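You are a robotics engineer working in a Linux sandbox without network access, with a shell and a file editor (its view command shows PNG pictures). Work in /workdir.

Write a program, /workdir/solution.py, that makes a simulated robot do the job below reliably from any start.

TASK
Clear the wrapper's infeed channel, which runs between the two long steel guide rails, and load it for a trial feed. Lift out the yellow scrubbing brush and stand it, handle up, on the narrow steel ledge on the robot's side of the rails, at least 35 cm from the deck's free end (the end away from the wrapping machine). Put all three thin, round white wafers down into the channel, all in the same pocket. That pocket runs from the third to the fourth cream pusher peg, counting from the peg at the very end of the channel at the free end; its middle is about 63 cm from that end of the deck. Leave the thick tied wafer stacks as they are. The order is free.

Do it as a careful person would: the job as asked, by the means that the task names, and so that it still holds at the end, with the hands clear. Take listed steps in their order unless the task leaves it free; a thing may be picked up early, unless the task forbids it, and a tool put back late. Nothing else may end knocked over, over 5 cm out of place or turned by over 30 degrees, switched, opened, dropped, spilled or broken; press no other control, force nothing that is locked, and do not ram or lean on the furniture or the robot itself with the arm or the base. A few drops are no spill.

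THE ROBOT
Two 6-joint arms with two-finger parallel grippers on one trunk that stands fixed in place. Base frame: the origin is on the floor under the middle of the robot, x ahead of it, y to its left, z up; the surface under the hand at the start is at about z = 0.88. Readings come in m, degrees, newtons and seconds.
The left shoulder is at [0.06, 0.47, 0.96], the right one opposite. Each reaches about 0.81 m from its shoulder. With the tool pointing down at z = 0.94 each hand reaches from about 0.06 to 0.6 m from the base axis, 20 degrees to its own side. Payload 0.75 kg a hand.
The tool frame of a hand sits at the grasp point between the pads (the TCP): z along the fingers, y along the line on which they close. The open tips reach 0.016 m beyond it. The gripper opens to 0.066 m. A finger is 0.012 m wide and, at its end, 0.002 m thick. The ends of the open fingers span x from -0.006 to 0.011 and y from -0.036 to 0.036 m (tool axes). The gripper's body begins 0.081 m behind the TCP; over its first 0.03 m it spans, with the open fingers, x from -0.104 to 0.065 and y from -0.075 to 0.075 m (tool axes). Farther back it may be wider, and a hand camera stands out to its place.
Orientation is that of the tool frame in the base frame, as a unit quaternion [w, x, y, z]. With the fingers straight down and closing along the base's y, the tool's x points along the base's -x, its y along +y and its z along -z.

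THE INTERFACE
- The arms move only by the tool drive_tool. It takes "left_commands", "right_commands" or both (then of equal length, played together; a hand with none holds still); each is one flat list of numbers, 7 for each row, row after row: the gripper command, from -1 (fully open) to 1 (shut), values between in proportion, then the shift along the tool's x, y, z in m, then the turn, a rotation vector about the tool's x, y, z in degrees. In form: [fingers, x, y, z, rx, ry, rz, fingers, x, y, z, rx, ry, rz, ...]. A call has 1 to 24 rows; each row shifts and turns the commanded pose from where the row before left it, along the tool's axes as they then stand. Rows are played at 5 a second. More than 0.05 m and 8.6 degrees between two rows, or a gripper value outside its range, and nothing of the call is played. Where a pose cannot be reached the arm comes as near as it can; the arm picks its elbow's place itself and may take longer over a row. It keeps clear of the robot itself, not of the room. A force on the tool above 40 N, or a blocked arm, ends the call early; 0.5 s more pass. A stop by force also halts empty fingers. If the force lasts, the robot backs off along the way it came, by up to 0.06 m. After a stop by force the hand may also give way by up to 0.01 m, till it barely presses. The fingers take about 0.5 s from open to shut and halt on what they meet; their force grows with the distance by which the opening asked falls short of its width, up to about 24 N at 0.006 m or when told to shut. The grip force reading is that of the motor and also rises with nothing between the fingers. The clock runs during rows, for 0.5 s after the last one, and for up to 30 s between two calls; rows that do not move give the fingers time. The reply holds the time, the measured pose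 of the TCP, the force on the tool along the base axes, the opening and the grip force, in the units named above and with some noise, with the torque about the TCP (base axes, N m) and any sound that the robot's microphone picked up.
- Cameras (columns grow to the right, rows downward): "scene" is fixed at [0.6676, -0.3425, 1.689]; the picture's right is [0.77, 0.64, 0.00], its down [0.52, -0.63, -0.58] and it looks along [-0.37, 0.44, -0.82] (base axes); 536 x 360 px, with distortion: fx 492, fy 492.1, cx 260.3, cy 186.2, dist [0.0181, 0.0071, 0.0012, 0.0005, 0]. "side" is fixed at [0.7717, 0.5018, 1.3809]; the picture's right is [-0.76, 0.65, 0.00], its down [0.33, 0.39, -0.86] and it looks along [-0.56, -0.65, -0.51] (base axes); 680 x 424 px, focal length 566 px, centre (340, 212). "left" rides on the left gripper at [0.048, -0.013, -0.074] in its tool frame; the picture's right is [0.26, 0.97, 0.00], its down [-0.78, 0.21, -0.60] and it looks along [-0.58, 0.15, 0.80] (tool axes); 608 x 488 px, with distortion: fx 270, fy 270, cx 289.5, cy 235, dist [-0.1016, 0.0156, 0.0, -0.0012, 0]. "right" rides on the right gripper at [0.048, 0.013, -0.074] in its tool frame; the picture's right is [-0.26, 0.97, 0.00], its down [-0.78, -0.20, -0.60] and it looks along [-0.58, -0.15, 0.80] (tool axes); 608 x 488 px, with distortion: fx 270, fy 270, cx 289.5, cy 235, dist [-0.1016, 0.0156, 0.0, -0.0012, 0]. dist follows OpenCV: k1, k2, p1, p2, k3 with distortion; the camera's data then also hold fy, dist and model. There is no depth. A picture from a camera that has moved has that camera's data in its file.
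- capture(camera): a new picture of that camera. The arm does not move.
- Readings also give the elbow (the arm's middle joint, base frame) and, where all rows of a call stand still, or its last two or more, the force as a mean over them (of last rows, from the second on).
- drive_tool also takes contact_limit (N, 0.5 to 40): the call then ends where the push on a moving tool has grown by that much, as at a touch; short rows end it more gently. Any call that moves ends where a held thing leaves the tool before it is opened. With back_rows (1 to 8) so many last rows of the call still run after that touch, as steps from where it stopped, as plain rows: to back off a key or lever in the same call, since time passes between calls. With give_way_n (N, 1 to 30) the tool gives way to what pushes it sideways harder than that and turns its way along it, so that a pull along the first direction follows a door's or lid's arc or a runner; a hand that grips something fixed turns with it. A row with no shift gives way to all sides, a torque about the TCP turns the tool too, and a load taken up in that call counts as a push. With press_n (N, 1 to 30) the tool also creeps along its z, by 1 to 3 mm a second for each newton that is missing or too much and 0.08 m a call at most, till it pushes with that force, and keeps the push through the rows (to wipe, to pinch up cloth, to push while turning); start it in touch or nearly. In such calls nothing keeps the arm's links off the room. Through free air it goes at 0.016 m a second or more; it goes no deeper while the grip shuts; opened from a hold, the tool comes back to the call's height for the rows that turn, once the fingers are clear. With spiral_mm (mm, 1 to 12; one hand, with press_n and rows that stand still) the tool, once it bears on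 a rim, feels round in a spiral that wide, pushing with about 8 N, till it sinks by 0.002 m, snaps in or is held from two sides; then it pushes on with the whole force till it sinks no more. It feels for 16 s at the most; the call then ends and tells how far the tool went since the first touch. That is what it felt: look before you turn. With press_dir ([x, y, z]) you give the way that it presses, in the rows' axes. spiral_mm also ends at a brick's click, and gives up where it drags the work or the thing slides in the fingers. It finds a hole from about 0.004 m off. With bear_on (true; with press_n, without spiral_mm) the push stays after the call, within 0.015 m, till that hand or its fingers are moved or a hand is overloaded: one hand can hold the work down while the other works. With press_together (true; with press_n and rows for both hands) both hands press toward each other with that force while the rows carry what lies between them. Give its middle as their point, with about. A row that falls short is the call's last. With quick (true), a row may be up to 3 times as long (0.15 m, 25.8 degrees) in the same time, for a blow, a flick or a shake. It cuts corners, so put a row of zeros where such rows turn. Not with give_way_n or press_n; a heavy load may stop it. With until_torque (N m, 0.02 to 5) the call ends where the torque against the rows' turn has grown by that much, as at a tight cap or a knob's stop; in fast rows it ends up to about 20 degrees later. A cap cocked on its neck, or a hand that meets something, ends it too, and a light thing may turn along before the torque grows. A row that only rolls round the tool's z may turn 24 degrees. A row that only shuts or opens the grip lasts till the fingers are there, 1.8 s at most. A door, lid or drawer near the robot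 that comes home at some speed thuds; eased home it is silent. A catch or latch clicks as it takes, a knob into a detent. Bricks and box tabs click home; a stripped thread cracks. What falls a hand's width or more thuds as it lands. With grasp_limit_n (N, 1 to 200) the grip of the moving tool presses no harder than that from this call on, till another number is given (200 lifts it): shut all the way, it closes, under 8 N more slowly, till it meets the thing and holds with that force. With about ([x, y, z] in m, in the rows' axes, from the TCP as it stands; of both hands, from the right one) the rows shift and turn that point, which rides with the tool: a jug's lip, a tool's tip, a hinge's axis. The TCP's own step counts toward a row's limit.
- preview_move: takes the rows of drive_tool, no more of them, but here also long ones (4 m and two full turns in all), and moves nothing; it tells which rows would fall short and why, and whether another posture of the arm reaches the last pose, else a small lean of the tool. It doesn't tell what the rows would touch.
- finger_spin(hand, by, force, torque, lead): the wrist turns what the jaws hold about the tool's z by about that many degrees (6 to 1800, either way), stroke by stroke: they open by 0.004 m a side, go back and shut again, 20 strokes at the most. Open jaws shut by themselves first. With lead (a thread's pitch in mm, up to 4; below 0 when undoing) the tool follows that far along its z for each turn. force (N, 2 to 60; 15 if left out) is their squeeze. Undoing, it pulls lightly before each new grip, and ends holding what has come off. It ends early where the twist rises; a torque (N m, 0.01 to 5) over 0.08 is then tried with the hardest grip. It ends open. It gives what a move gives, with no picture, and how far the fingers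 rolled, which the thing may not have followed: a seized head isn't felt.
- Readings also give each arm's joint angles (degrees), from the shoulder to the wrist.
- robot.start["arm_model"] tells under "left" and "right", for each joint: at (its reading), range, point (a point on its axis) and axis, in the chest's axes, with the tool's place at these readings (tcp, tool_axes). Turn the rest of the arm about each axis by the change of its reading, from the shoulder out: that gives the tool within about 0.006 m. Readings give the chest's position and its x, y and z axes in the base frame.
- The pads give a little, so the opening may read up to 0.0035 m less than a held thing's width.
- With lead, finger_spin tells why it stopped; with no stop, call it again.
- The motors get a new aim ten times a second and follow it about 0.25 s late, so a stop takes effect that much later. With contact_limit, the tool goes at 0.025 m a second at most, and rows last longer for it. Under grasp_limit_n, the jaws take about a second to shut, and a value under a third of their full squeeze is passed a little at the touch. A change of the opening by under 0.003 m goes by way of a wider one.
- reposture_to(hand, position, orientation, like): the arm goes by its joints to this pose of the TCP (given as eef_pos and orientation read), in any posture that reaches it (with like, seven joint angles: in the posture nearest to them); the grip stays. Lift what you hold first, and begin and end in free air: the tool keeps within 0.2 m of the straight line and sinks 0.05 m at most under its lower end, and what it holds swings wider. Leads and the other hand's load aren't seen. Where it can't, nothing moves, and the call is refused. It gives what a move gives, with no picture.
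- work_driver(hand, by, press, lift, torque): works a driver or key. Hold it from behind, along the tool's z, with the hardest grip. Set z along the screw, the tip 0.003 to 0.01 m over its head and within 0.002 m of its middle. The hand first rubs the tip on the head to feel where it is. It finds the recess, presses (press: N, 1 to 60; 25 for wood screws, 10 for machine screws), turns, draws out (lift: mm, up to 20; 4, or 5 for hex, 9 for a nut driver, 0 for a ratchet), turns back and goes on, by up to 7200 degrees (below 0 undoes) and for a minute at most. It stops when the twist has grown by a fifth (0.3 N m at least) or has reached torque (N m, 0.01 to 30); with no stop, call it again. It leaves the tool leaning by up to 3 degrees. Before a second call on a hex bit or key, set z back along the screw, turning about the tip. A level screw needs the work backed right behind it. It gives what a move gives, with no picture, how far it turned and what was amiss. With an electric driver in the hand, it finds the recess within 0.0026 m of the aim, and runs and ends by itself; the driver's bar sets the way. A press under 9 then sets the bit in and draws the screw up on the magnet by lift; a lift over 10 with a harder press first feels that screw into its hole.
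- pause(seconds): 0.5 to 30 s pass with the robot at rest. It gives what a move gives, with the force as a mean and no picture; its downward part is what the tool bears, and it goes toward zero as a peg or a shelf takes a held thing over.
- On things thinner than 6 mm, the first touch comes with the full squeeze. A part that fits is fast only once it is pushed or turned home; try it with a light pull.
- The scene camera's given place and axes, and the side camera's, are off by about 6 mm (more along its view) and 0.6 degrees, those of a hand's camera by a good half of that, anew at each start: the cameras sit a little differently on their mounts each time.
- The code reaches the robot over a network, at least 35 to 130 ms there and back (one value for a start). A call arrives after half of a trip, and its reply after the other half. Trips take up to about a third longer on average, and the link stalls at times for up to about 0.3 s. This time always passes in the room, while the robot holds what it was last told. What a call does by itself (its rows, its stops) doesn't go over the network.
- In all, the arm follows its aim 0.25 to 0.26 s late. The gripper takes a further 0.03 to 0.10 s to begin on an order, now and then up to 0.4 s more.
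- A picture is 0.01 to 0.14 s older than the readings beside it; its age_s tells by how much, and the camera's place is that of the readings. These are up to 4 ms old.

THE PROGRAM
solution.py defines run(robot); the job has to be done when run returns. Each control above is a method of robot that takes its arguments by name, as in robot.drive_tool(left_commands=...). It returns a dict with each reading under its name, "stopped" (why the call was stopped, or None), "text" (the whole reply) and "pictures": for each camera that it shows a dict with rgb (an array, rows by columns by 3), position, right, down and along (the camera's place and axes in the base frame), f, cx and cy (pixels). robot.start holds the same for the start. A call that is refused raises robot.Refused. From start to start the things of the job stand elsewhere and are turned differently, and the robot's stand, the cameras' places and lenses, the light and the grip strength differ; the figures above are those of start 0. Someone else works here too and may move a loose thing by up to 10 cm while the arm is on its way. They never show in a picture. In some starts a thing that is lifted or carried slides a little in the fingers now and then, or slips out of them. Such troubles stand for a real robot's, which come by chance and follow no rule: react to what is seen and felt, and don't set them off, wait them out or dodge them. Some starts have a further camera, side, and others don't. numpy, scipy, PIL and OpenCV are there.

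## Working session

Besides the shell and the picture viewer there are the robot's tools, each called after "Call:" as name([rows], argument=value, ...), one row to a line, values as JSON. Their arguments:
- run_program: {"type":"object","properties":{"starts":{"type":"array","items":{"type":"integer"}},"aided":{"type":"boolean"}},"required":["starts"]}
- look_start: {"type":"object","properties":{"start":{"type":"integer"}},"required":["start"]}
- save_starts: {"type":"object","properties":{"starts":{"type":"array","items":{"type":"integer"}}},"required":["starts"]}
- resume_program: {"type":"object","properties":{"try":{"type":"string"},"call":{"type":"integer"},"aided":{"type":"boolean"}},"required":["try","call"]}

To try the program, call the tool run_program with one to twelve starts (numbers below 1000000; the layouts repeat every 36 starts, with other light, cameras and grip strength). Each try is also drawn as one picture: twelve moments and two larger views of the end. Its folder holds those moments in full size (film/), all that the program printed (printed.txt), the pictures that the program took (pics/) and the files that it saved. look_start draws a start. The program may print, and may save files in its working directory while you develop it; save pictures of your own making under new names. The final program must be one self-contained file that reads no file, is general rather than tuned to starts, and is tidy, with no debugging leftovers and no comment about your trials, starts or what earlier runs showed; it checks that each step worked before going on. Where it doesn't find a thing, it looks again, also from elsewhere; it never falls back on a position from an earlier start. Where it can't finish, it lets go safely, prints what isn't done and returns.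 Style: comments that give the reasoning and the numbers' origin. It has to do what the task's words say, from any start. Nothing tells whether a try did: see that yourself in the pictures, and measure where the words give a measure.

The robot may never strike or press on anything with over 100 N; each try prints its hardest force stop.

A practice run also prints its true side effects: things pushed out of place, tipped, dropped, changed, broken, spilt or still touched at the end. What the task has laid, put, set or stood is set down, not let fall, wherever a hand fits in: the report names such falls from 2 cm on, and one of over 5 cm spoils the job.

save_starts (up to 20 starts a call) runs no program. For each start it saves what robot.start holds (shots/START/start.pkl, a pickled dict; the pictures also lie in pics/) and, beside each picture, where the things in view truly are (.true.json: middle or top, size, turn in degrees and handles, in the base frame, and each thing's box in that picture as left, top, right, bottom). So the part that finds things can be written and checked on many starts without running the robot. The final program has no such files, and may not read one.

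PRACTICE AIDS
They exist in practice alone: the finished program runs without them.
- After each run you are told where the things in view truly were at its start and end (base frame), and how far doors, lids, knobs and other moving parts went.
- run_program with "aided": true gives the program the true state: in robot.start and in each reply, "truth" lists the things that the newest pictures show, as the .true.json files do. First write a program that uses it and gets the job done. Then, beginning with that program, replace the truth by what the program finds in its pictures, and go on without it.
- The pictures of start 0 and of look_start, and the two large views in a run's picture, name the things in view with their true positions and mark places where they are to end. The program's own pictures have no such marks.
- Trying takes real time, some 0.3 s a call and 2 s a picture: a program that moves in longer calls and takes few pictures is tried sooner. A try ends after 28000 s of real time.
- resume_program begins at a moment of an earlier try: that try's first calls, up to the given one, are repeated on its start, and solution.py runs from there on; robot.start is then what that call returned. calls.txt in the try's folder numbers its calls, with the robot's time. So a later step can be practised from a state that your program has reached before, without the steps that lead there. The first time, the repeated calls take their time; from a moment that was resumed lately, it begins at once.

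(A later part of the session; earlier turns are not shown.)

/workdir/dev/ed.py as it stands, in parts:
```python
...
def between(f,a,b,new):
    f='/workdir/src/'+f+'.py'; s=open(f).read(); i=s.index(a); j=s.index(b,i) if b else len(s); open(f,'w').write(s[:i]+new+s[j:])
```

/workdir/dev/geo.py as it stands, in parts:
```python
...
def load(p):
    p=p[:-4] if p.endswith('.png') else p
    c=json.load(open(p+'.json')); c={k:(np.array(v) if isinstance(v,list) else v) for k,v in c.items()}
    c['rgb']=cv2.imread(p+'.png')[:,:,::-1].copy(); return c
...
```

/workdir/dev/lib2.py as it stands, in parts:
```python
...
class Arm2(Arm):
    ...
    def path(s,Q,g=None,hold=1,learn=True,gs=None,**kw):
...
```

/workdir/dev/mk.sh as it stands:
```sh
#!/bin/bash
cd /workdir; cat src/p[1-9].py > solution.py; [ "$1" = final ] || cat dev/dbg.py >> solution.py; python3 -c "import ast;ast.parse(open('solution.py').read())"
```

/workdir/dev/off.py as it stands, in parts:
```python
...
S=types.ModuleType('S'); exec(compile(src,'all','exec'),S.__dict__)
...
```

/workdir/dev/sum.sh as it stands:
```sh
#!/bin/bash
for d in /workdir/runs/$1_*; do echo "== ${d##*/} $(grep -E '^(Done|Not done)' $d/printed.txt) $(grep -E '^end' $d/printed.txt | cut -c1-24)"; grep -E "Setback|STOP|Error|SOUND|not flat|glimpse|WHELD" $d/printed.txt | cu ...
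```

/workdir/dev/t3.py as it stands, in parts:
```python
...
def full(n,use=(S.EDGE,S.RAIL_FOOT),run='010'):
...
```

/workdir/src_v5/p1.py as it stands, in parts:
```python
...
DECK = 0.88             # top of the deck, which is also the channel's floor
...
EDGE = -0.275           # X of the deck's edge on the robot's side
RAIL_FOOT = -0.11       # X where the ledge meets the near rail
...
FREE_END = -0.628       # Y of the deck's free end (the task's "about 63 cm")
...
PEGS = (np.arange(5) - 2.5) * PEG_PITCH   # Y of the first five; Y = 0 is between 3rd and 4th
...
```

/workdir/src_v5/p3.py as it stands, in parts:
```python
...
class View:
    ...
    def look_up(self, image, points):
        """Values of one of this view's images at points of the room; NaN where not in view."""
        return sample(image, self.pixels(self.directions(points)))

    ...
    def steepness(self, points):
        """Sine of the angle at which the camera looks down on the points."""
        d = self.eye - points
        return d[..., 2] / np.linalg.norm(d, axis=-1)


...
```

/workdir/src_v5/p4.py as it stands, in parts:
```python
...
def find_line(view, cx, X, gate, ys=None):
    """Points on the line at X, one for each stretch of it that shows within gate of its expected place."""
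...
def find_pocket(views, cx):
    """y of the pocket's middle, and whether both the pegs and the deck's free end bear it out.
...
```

```bash
cd /workdir; cat > /tmp/e.py <<'EOF'
import sys; sys.path.insert(0,'dev')
from ed import *
between('p4','''        # The free end is a straight step from the floor''','''

# ----------''','''        # The free end is a straight step from the floor up to brighter steel. The hand's own mirror
        # image in the ledge makes one too, and so does a thin seam; so it has to run across two
        # thirds of the whole deck, and to hold both 4 and 12 mm to either side.
        x, y = np.meshgrid(cx + np.arange(EDGE + 0.01, 0.1, 0.01), ys, indexing="ij")
        points = np.stack([x, y, np.full(x.shape, DECK)], -1)
        strip = np.log(view.look_up(view.white, points) + 0.1)
        step = np.minimum(*(np.roll(strip, -mm, axis=1) - np.roll(strip, mm, axis=1) for mm in (4, 12)))
        ends = np.maximum(ends, np.percentile(np.nan_to_num(step), 35, axis=0) * (view.steepness(points[6]) > 0.55))
        lines += [p[1] for X in (EDGE, RAIL_FOOT) for p in find_line(view, cx, X, 0.003)]
    pegs, ends = (gaussian_filter1d(maximum_filter1d(votes, 7), 2) for votes in (np.minimum(pegs, 2), ends))
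    candidates = np.arange(-0.45, 0.5, 0.001)
    comb = sum(np.interp(candidates + Y, ys, pegs) for Y in PEGS)
    # Past a false end the deck's long lines run on; each stretch of them counts as 1 % less of a step.
    beyond = 0.01 * np.searchsorted(np.sort(lines), candidates + FREE_END - 0.03)
    end = np.interp(candidates + FREE_END, ys, ends)
    # A step of 13 % is beyond doubt and counts as two pegs; grain alone makes steps of up to 2 %.
    best = np.argmax(comb + 30 * (np.minimum(end, 0.13) - beyond))
    return candidates[best], comb[best] > 1.5 and end[best] - beyond[best] > 0.04
''')
EOF
python3 /tmp/e.py; sed -n '/^def find_pocket/,/^# Finding the brush/p' src/p4.py; awk 'length>120' src/*.py
cd dev; cat > t46.py <<'EOF'
from off import *
from multiprocessing import Pool
import warnings; warnings.simplefilter('ignore')
sys.modules['S']=S
def one(f):
    views,cx,y0,cxt,y0t=pickle.load(open(f,'rb'))
    a=S.find_pocket(views[:16],cx); b=S.find_pocket(views,cx)
    return f.split('/')[-1][:-4],len(views),round(float(a[0]-y0t),3),bool(a[1]),round(float(b[0]-y0t),3),bool(b[1]),round(float(y0-y0t),3)
with Pool(2) as p: R=p.map(one,sorted(glob.glob('/tmp/sv/*')))
print('first guess wrong',[r for r in R if abs(r[2])>0.02])
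print('final wrong or unsure',[r for r in R if abs(r[4])>0.02 or not r[5]])
ok=[r for r in R if abs(r[4])<0.02 and abs(r[6])<0.02]; print(len(R),'err new',np.std([r[4] for r in ok]),max(abs(r[4]) for r in ok),'old',np.std([r[6] for r in ok]),max(abs(r[6]) for r in ok))
EOF
time python3 t46.py
```

```text
def find_pocket(views, cx):
    """y of the pocket's middle, and whether both the pegs and the deck's free end bear it out.

    The pegs give the place to within whole pitches; the free end gives the count.
    """
    ys = np.arange(-1.15, 0.9, 0.001)
    pegs, ends, lines = np.zeros(len(ys)), np.zeros(len(ys)), []
    for view in views:
        # A peg's top is a bright spot on the centre line, darker 9 mm to either side.
        x, y = np.meshgrid(cx + np.linspace(-0.002, 0.002, 5), ys, indexing="ij")
        points = np.stack([x, y, np.full(x.shape, RAIL_TOP - 0.007)], -1)
        line = gaussian_filter1d(view.look_up(view.white, points).mean(axis=0), 1.5)
        spot = np.nan_to_num(line - np.maximum(np.roll(line, 9), np.roll(line, -9)))
        pegs += np.clip(spot / 0.2, 0, 1) * (view.steepness(points[0]) > 0.55)
        # The free end is a straight step from the floor up to brighter steel. The hand's own mirror
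        # image in the ledge makes one too, and so does a thin seam; so it has to run across two
        # thirds of the whole deck, and to hold both 4 and 12 mm to either side.
        x, y = np.meshgrid(cx + np.arange(EDGE + 0.01, 0.1, 0.01), ys, indexing="ij")
        points = np.stack([x, y, np.full(x.shape, DECK)], -1)
        strip = np.log(view.look_up(view.white, points) + 0.1)
        step = np.minimum(*(np.roll(strip, -mm, axis=1) - np.roll(strip, mm, axis=1) for mm in (4, 12)))
        ends = np.maximum(ends, np.percentile(np.nan_to_num(step), 35, axis=0) * (view.steepness(points[6]) > 0.55))
        lines += [p[1] for X in (EDGE, RAIL_FOOT) for p in find_line(view, cx, X, 0.003)]
    pegs, ends = (gaussian_filter1d(maximum_filter1d(votes, 7), 2) for votes in (np.minimum(pegs, 2), ends))
    candidates = np.arange(-0.45, 0.5, 0.001)
    comb = sum(np.interp(candidates + Y, ys, pegs) for Y in PEGS)
    # Past a false end the deck's long lines run on; each stretch of them counts as 1 % less of a step.
    beyond = 0.01 * np.searchsorted(np.sort(lines), candidates + FREE_END - 0.03)
    end = np.interp(candidates + FREE_END, ys, ends)
    # A step of 13 % is beyond doubt and counts as two pegs; grain alone makes steps of up to 2 %.
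    best = np.argmax(comb + 30 * (np.minimum(end, 0.13) - beyond))
    return candidates[best], comb[best] > 1.5 and end[best] - beyond[best] > 0.04


# --------------------------------------------------------------------------
# Finding the brush
first guess wrong [('012_start0', 19, 0.215, False, 0.004, True, 0.004), ('013_start13', 21, 0.215, False, 0.001, True, 0.002), ('013_start14', 23, 0.212, False, 0.003, True, 0.004), ('013_start29', 19, 0.212, False, -0.0, True, -0.0), ('013_start8', 21, 0.211, False, 0.001, True, 0.001), ('015_start14', 23, 0.213, False, 0.002, True, 0.003), ('017_start29', 19, 0.212, False, -0.0, True, -0.0), ('017_start8', 19, 0.212, False, 0.002, True, 0.002), ('019_start29', 19, 0.212, False, -0.0, True, -0.0), ('020_start0', 21, 0.215, False, 0.004, True, 0.004), ('020_start6', 19, 0.21, False, -0.002, True, -0.002), ('021_start29', 21, 0.212, False, -0.0, True, -0.0), ('021_start41', 19, 0.212, False, -0.004, True, -0.003), ('021_start44', 19, 0.212, False, 0.001, True, 0.001), ('021_start8', 21, 0.212, False, 0.002, True, 0.002), ('022_start13', 21, 0.214, False, -0.001, True, -0.0), ('024_start1001', 17, 0.208, False, -0.007, True, -0.007), ('025_start101', 19, 0.212, False, -0.003, True, -0.002), ('025_start65', 19, 0.212, False, -0.0, True, 0.001), ('026_start371', 21, 0.21, False, -0.005, True, -0.004), ('026_start381', 21, 0.216, False, 0.002, True, 0.002), ('027_start617', 17, 0.211, False, -0.003, True, -0.001), ('035_start131105', 19, 0.212, False, -0.002, True, -0.001), ('035_start195812', 19, 0.213, False, -0.0, True, -0.0), ('039_start141421', 17, 0.215, False, 0.214, False, 0.426)]
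final wrong or unsure [('039_start141421', 17, 0.215, False, 0.214, False, 0.426)]
120 err new 0.0021177116592317464 0.007 old 0.002166709020719068 0.007
real	0m26.424s
user	0m38.144s
sys	0m11.887s
```

```bash
cd /workdir; rm -rf /tmp/sv; dev/mk.sh final; cp solution.py solution_v6.py; rm -rf src_v6; cp -r src src_v6; dev/mk.sh
```

```text
(no output)
```

Call:
run_program(starts=[271828,141421,14,851])

```text
start 271828: the program ran to its end; ended at 504 s after 290 calls; force stops 0; side effects: none; picture: runs/040_start271828/film.png
truly, at the start (base frame, m): scrubbing brush middle [0.55, 0.122, 0.922], turned 90.0 degrees; rear ledge top [0.355, 0.42, 0.88], turned 90.0 degrees; single sago wafer middle [0.384, 0.196, 0.882], turned 29.0 degrees; single sago wafer middle [0.38, 0.074, 0.882], turned -47.0 degrees; single sago wafer middle [0.311, -0.171, 0.882], turned 74.0 degrees; chain pusher middle [0.55, 0.235, 0.882], slid to -0.0 (shut -0.104, open 0.004); chain pusher middle [0.55, 0.02, 0.882], slid to -0.0 (shut -0.104, open 0.004); chain pusher middle [0.55, -0.195, 0.882], slid to -0.0 (shut -0.104, open 0.004); chain carrier middle [0.546, 0.138, 0.794], slid to 0.0 (shut -0.578, open 1.534); chain carrier middle [0.546, 0.235, 0.794], slid to 0.0 (shut -0.675, open 1.438); chain carrier middle [0.546, -0.077, 0.794], slid to 0.0 (shut -0.363, open 1.749); chain carrier middle [0.546, 0.02, 0.794], slid to 0.0 (shut -0.46, open 1.653); chain pusher middle [0.55, 0.45, 0.882], slid to -0.0 (shut -0.104, open 0.004); chain carrier middle [0.546, 0.353, 0.794], slid to 0.0 (shut -0.793, open 1.32)
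truly, at the end (base frame, m): scrubbing brush middle [0.385, 0.397, 0.922], turned 90.0 degrees; rear ledge top [0.355, 0.42, 0.88], turned 90.0 degrees; single sago wafer middle [0.552, 0.071, 0.887], turned -54.0 degrees; tail feed pocket top [0.55, 0.127, 0.88], turned 90.0 degrees; single sago wafer middle [0.551, 0.084, 0.882], turned -123.0 degrees; single sago wafer middle [0.553, 0.077, 0.891], turned 0.0 degrees; fanned tied wafer stack middle [0.55, 0.504, 0.916], turned 90.0 degrees; chain pusher middle [0.55, 0.45, 0.882], slid to -0.0 (shut -0.104, open 0.004); chain pusher middle [0.55, -0.409, 0.873], slid to -0.0 (shut -0.095, open 0.013); sliding guide rail middle [0.623, 0.487, 0.903], slid to 0.0 (shut 0.0, open 0.03); chain pusher middle [0.55, 0.665, 0.882], slid to -0.0 (shut -0.104, open 0.004)
truly, parts that move: chain pusher slides from -104 (shut) to 4 (open) mm: -0 at the start, -0 to -0 on the way, -0 at the end; chain carrier slides from -578 (shut) to 1534 (open) mm: 0 at the start, 0 to 0 on the way, 0 at the end; chain carrier slides from -675 (shut) to 1438 (open) mm: 0 at the start, 0 to 0 on the way, 0 at the end; chain carrier slides from -363 (shut) to 1749 (open) mm: 0 at the start, 0 to 0 on the way, 0 at the end; chain carrier slides from -460 (shut) to 1653 (open) mm: 0 at the start, 0 to 0 on the way, -0 at the end; chain carrier slides from -793 (shut) to 1320 (open) mm: 0 at the start, 0 to 0 on the way, 0 at the end; sliding guide rail slides from 0 (shut) to 30 (open) mm: 0 at the start, 0 to 0 on the way, 0 at the end; chain pusher slides from -95 (shut) to 13 (open) mm: -0 at the start, -0 to -0 on the way, -0 at the end
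                                                                                                                                                                                                                                                                                                                                                                                                                                                                                                                                                                                                                                                                                                                                                                                                                                                                                                                                                                                                                                                                                                                                                                                                                                                                                                                                                                                                                                                                                                                                                                                                                                                                                                                                                                                                                                                                                                                                                                                                                                                                                                                                                                                                                                                                                                                                                                                                                                                                                                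                                                                                                  .

start 141421: the program ran to its end; ended at 417 s after 263 calls; force stops 0; side effects: none; picture: runs/040_start141421/film.png
truly, at the start (base frame, m): scrubbing brush middle [0.6, -0.228, 0.922], turned 90.0 degrees; rear ledge top [0.405, 0.07, 0.88], turned 90.0 degrees; single sago wafer middle [0.409, 0.067, 0.882], turned 20.0 degrees; single sago wafer middle [0.404, -0.154, 0.882], turned 12.0 degrees; single sago wafer middle [0.363, -0.257, 0.882], turned -168.0 degrees; medium tied wafer stack middle [0.4, 0.45, 0.917], turned 90.0 degrees; long tied wafer stack middle [0.4, 0.6, 0.917], turned 90.0 degrees; long tied wafer stack middle [0.6, 0.367, 0.916], turned 90.0 degrees; chain pusher middle [0.6, 0.53, 0.882], slid to -0.0 (shut -0.104, open 0.004); short tied wafer stack middle [0.6, 0.63, 0.916], turned 90.0 degrees; chain pusher middle [0.6, 0.315, 0.882], slid to -0.0 (shut -0.104, open 0.004); chain pusher middle [0.6, -0.33, 0.882], slid to -0.0 (shut -0.104, open 0.004); chain pusher middle [0.6, -0.115, 0.882], slid to -0.0 (shut -0.104, open 0.004); fanned tied wafer stack middle [0.6, 0.154, 0.916], turned 90.0 degrees; chain carrier middle [0.596, -0.33, 0.794], slid to 0.0 (shut -0.46, open 1.653); long tied wafer stack middle [0.78, 0.54, 0.917], turned 76.0 degrees
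truly, at the end (base frame, m): scrubbing brush middle [0.437, -0.399, 0.922], turned 90.0 degrees; rear ledge top [0.405, 0.07, 0.88], turned 90.0 degrees; single sago wafer middle [0.599, -0.19, 0.891], turned 104.0 degrees; tail feed pocket top [0.6, -0.223, 0.88], turned 90.0 degrees; single sago wafer middle [0.603, -0.178, 0.887], turned 89.0 degrees; single sago wafer middle [0.596, -0.193, 0.882], turned -81.0 degrees; medium tied wafer stack middle [0.4, 0.45, 0.917], turned 90.0 degrees; long tied wafer stack middle [0.4, 0.6, 0.917], turned 90.0 degrees; long tied wafer stack middle [0.6, 0.367, 0.916], turned 90.0 degrees; short tied wafer stack middle [0.6, 0.63, 0.916], turned 90.0 degrees; chain pusher middle [0.6, 0.53, 0.882], slid to -0.0 (shut -0.104, open 0.004); chain pusher middle [0.6, -0.546, 0.882], slid to -0.0 (shut -0.104, open 0.004)
truly, parts that move: chain pusher slides from -104 (shut) to 4 (open) mm: -0 at the start, -0 to -0 on the way, -0 at the end; chain carrier slides from -460 (shut) to 1653 (open) mm: 0 at the start, 0 to 0 on the way, 0 at the end; sliding guide rail slides from 0 (shut) to 30 (open) mm: 0 at the start, 0 to 0 on the way, 0 at the end; chain carrier slides from -890 (shut) to 1223 (open) mm: 0 at the start, 0 to 0 on the way, 0 at the end; chain carrier slides from -793 (shut) to 1320 (open) mm: 0 at the start, 0 to 0 on the way, 0 at the end; chain pusher slides from -4 (shut) to 104 (open) mm: -0 at the start, -0 to -0 on the way, -0 at the end; chain pusher slides from -95 (shut) to 13 (open) mm: -0 at the start, -0 to -0 on the way, -0 at the end; tail clamp knob turns from 0 (shut) to 180 (open) degrees: 0 at the start, 0 to 0 on the way, 0 at the end
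                                                                                                                                                                                                                                                                                                                                                                                                                                                                                                                                                                                                                                                                                                                                                                                                                                                                                                                                                                                                                                                                                                                                                                                                                                                                                                                                                                                                                                                                                                                                                                                                                                                                                                                                                                                                                                                                                                                                                                                                                                                                                                                                                                                                                                                                                                                                                                                                                                                                                                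                                                                                                  .

start 14: the program ran to its end; ended at 462 s after 271 calls; force stops 0; side effects: none; picture: runs/040_start14/film.png
truly, at the start (base frame, m): scrubbing brush middle [0.55, 0.022, 0.922], turned 90.0 degrees; rear ledge top [0.355, 0.32, 0.88], turned 90.0 degrees; single sago wafer middle [0.379, 0.306, 0.882], turned 154.0 degrees; single sago wafer middle [0.32, 0.191, 0.882], turned -20.0 degrees; single sago wafer middle [0.395, -0.05, 0.882], turned 177.0 degrees; chain pusher middle [0.55, -0.08, 0.882], slid to -0.0 (shut -0.104, open 0.004); chain pusher middle [0.55, 0.135, 0.882], slid to -0.0 (shut -0.104, open 0.004); chain pusher middle [0.55, 0.35, 0.882], slid to -0.0 (shut -0.104, open 0.004); fanned tied wafer stack middle [0.55, 0.404, 0.916], turned 90.0 degrees; chain pusher middle [0.55, -0.295, 0.882], slid to -0.0 (shut -0.104, open 0.004); chain carrier middle [0.546, -0.177, 0.794], slid to 0.0 (shut -0.363, open 1.749); chain carrier middle [0.546, 0.253, 0.794], slid to 0.0 (shut -0.793, open 1.32); chain carrier middle [0.546, 0.038, 0.794], slid to 0.0 (shut -0.578, open 1.534); chain carrier middle [0.546, 0.135, 0.794], slid to 0.0 (shut -0.675, open 1.438); sliding guide rail middle [0.623, 0.387, 0.903], slid to 0.0 (shut 0.0, open 0.03)
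truly, at the end (base frame, m): scrubbing brush middle [0.389, 0.455, 0.922], turned 89.0 degrees; rear ledge top [0.355, 0.32, 0.88], turned 90.0 degrees; single sago wafer middle [0.551, -0.013, 0.887], turned 71.0 degrees; tail feed pocket top [0.55, 0.027, 0.88], turned 90.0 degrees; single sago wafer middle [0.549, -0.008, 0.882], turned -101.0 degrees; single sago wafer middle [0.547, -0.011, 0.891], turned 96.0 degrees; fanned tied wafer stack middle [0.55, 0.404, 0.916], turned 90.0 degrees; medium tied wafer stack middle [0.35, 0.7, 0.917], turned 90.0 degrees; long tied wafer stack middle [0.55, 0.617, 0.916], turned 90.0 degrees; chain pusher middle [0.55, 0.565, 0.882], slid to -0.0 (shut -0.104, open 0.004); chain pusher middle [0.55, -0.509, 0.873], slid to -0.0 (shut -0.095, open 0.013); chain pusher middle [0.55, 0.35, 0.882], slid to -0.0 (shut -0.104, open 0.004); sliding guide rail middle [0.623, 0.387, 0.903], slid to 0.0 (shut 0.0, open 0.03); chain pusher middle [0.55, -0.295, 0.882], slid to -0.0 (shut -0.104, open 0.004); wafer crumb middle [0.452, 0.162, 0.926], turned 95.0 degrees
truly, parts that move: chain pusher slides from -104 (shut) to 4 (open) mm: -0 at the start, -0 to -0 on the way, -0 at the end; chain carrier slides from -363 (shut) to 1749 (open) mm: 0 at the start, 0 to 0 on the way, 0 at the end; chain carrier slides from -793 (shut) to 1320 (open) mm: 0 at the start, 0 to 0 on the way, 0 at the end; chain carrier slides from -578 (shut) to 1534 (open) mm: 0 at the start, 0 to 0 on the way, 0 at the end; chain carrier slides from -675 (shut) to 1438 (open) mm: 0 at the start, 0 to 0 on the way, 0 at the end; sliding guide rail slides from 0 (shut) to 30 (open) mm: 0 at the start, 0 to 0 on the way, 0 at the end; chain pusher slides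 from -95 (shut) to 13 (open) mm: -0 at the start, -0 to -0 on the way, -0 at the end; chain carrier slides from -148 (shut) to 1965 (open) mm: 0 at the start, 0 to 0 on the way, 0 at the end
                                                                                                                                                                                                                                                                                                                                                                                                                                                                                                                                                                                                                                                                                                                                                                                                                                                                                                                                                                                                                                                                                                                                                                                                                                                                                                                                                                                                                                                                                                                                                                                                                                                                                                                                                                                                                                                                                                                                                                                                                                                                                                                                                                                                                                                                                                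                                                                                                                                                                                                                                                                                                  .

start 851: the program ran to its end; ended at 413 s after 258 calls; force stops 0; side effects: none; picture: runs/040_start851/film.png
truly, at the start (base frame, m): scrubbing brush middle [0.6, 0.172, 0.922], turned 90.0 degrees; rear ledge top [0.405, 0.47, 0.88], turned 90.0 degrees; single sago wafer middle [0.412, 0.185, 0.882], turned -28.0 degrees; tail feed pocket top [0.6, 0.177, 0.88], turned 90.0 degrees; single sago wafer middle [0.385, 0.071, 0.882], turned -98.0 degrees; single sago wafer middle [0.375, -0.032, 0.882], turned 88.0 degrees; chain pusher middle [0.6, 0.285, 0.882], slid to -0.0 (shut -0.104, open 0.004); chain pusher middle [0.6, -0.145, 0.882], slid to -0.0 (shut -0.104, open 0.004); chain pusher middle [0.6, 0.07, 0.882], slid to -0.0 (shut -0.104, open 0.004); chain carrier middle [0.596, -0.027, 0.794], slid to 0.0 (shut -0.363, open 1.749); chain carrier middle [0.596, 0.285, 0.794], slid to 0.0 (shut -0.675, open 1.438)
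truly, at the end (base frame, m): scrubbing brush middle [0.436, 0.447, 0.922], turned 90.0 degrees; rear ledge top [0.405, 0.47, 0.88], turned 90.0 degrees; single sago wafer middle [0.597, 0.144, 0.882], turned -106.0 degrees; tail feed pocket top [0.6, 0.177, 0.88], turned 90.0 degrees; single sago wafer middle [0.6, 0.139, 0.887], turned 180.0 degrees; single sago wafer middle [0.602, 0.14, 0.891], turned 0.0 degrees; fanned tied wafer stack middle [0.6, 0.554, 0.916], turned 90.0 degrees; chain pusher middle [0.6, 0.5, 0.882], slid to -0.0 (shut -0.104, open 0.004); chain pusher middle [0.6, -0.359, 0.873], slid to -0.0 (shut -0.095, open 0.013)
truly, parts that move: chain pusher slides from -104 (shut) to 4 (open) mm: -0 at the start, -0 to -0 on the way, -0 at the end; chain carrier slides from -363 (shut) to 1749 (open) mm: 0 at the start, 0 to 0 on the way, 0 at the end; chain carrier slides from -675 (shut) to 1438 (open) mm: 0 at the start, 0 to 0 on the way, 0 at the end; chain pusher slides from -95 (shut) to 13 (open) mm: -0 at the start, -0 to -0 on the way, -0 at the end; sliding guide rail slides from 0 (shut) to 30 (open) mm: 0 at the start, 0 to 0 on the way, 0 at the end; chain carrier slides from -793 (shut) to 1320 (open) mm: 0 at the start, 0 to 0 on the way, 0 at the end; chain carrier slides from -890 (shut) to 1223 (open) mm: 0 at the start, 0 to 0 on the way, 0 at the end; chain carrier slides from -460 (shut) to 1653 (open) mm: 0 at the start, 0 to 0 on the way, 0 at the end
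                                                                                                                                                                                                                                                                                                                                                                                                                                                                                                                                                                                                                                                                                                                                                                                                                                                                                                                                                                                                                                                                                                                                                                                                                                                                                                                                                                                                                                                                                                                                                                                                                                                                                                                                                                                                                                                                                                                                                                                                                                                                                                                                                                                                                                                                                                                                                                                                                                                                                                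                                                                                                  .
```

```bash
cd /workdir; cp solution_v6.py solution.py; dev/sum.sh 040 | grep -v WHELD; grep -h "cx y0" runs/040_*/printed.txt | cut -c1-60
```

```text
== 040_start14 Done. end 462 s, 271 calls    
== 040_start141421 Done. end 417 s, 263 calls    
      1 Setback: a wafer is not where it was
== 040_start271828 Done. end 504 s, 290 calls    
      1 Setback: the brush cannot be carried on
      1 Setback: a wafer is not where it was
== 040_start851 Done. end 413 s, 258 calls    
cx y0 0.5480437205134413 0.027000000000000413 wafers [[0.377
cx y0 0.6042142461561677 -0.2209999999999998 wafers [[ 0.367
cx y0 0.5532491878175564 0.1250000000000005 wafers [[ 0.3149
cx y0 0.5962730455466719 0.17700000000000055 wafers [[ 0.371
```

```bash
cd /workdir; cmp solution.py solution_v6.py && echo clean; grep -B16 -A22 "cannot be carried" runs/040_start271828/printed.txt | cut -c1-160; grep WHELD runs/040_*/printed.txt | head -3
```

```text
clean
   0.0 #0 >survey
cx y0 0.5532491878175564 0.1250000000000005 wafers [[ 0.3149 -0.1709],[0.384  0.0739],[0.3879 0.196 ]]
left [ 0.453  0.56  -0.441 -1.78  -1.917 -0.442 -0.088 -0.295 -0.026 -0.102  0.02   0.006 -0.002 -0.009 -0.006 -0.002  0.001]
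right [ 0.317  0.269 -0.076 -1.151  0.656 -0.419 -0.054  0.062 -0.071 -0.219 -0.004 -0.001  0.     0.005  0.006  0.002  0.001]
  63.8 #40 >move_brush
  63.8 #40  >find_brush
   brush X 0.000 [0.553 0.123 0.922] [-0.02  1.    0.  ] [0. 0. 1.]
  76.5 #47  >search_ledge 3
  76.5 #47  >carry_brush {32}
   MOVE left w 0.022 op 0.048 d16 [ 0.01 -0.67 -0.74] -> [0.387 0.394 0.894] x [-0.  1. -0.] up [0. 0. 1.] [6, 14, 16, 2]
   MOVE left w 0.022 op 0.048 d16 [ 0.01 -0.67 -0.74] -> [0.387 0.394 0.894] x [-0.  1. -0.] up [0. 0. 1.] [6, 14, 16, 2]
   HELD up [0.04 0.4  0.92] slide [-10.  -0.  14.] w 0.0235
Setback: the brush cannot be carried on
  88.6 #55 >recover
 130.6 #62 >move_brush
 130.6 #62  >find_brush
   brush X -0.005 [0.548 0.096 0.937] [ 0.22  0.94 -0.26] [-0.15  0.29  0.94]
 147.2 #70  >search_ledge 3
 147.2 #70  >carry_brush {32}
   MOVE left w 0.022 op 0.048 d16 [ 0.02 -0.72 -0.7 ] -> [0.387 0.394 0.894] x [-0.  1. -0.] up [0. 0. 1.] [7, 14, 17, 2]
   MOVE left w 0.022 op 0.048 d16 [ 0.02 -0.72 -0.7 ] -> [0.387 0.394 0.894] x [-0.  1. -0.] up [0. 0. 1.] [7, 14, 17, 2]
   HELD up [0.15 0.37 0.92] slide [-9. -0. 12.] w 0.023
   MOVE left w 0.022 op 0.048 d4 [ 0.02 -0.72 -0.7 ] -> [0.387 0.394 0.894] x [0. 1. 0.] up [ 0. -0.  1.] [2, 14, 17, 2]
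   HELD up [ 0.01 -0.    1.  ] slide [0. 0. 0.] w 0.0229
   HELD up [-0.  0.  1.] slide [0. 0. 0.] w 0.0229
   HELD up [-0.   -0.01  1.  ] slide [0. 0. 0.] w 0.0229
 187.1 #93   >find_brush
   brush X -0.164 [0.389 0.397 0.922] [-0.01  1.    0.  ] [0. 0. 1.]
 194.9 #99 >load_wafer
 194.9 #99  >bring_to_edge
 194.9 #99   >slide left [[0.3879 0.196 ],[0.2892 0.2   ]] <(3, 3)> [36.5513 12.1427 92.3001 -0.1588 69.6989 54.0573]
 200.5 #101    <find_wafer [[0.3875 0.1958],V101]
Setback: a wafer is not where it was
 205.8 #107 >recover
 208.0 #108 >load_wafer
```

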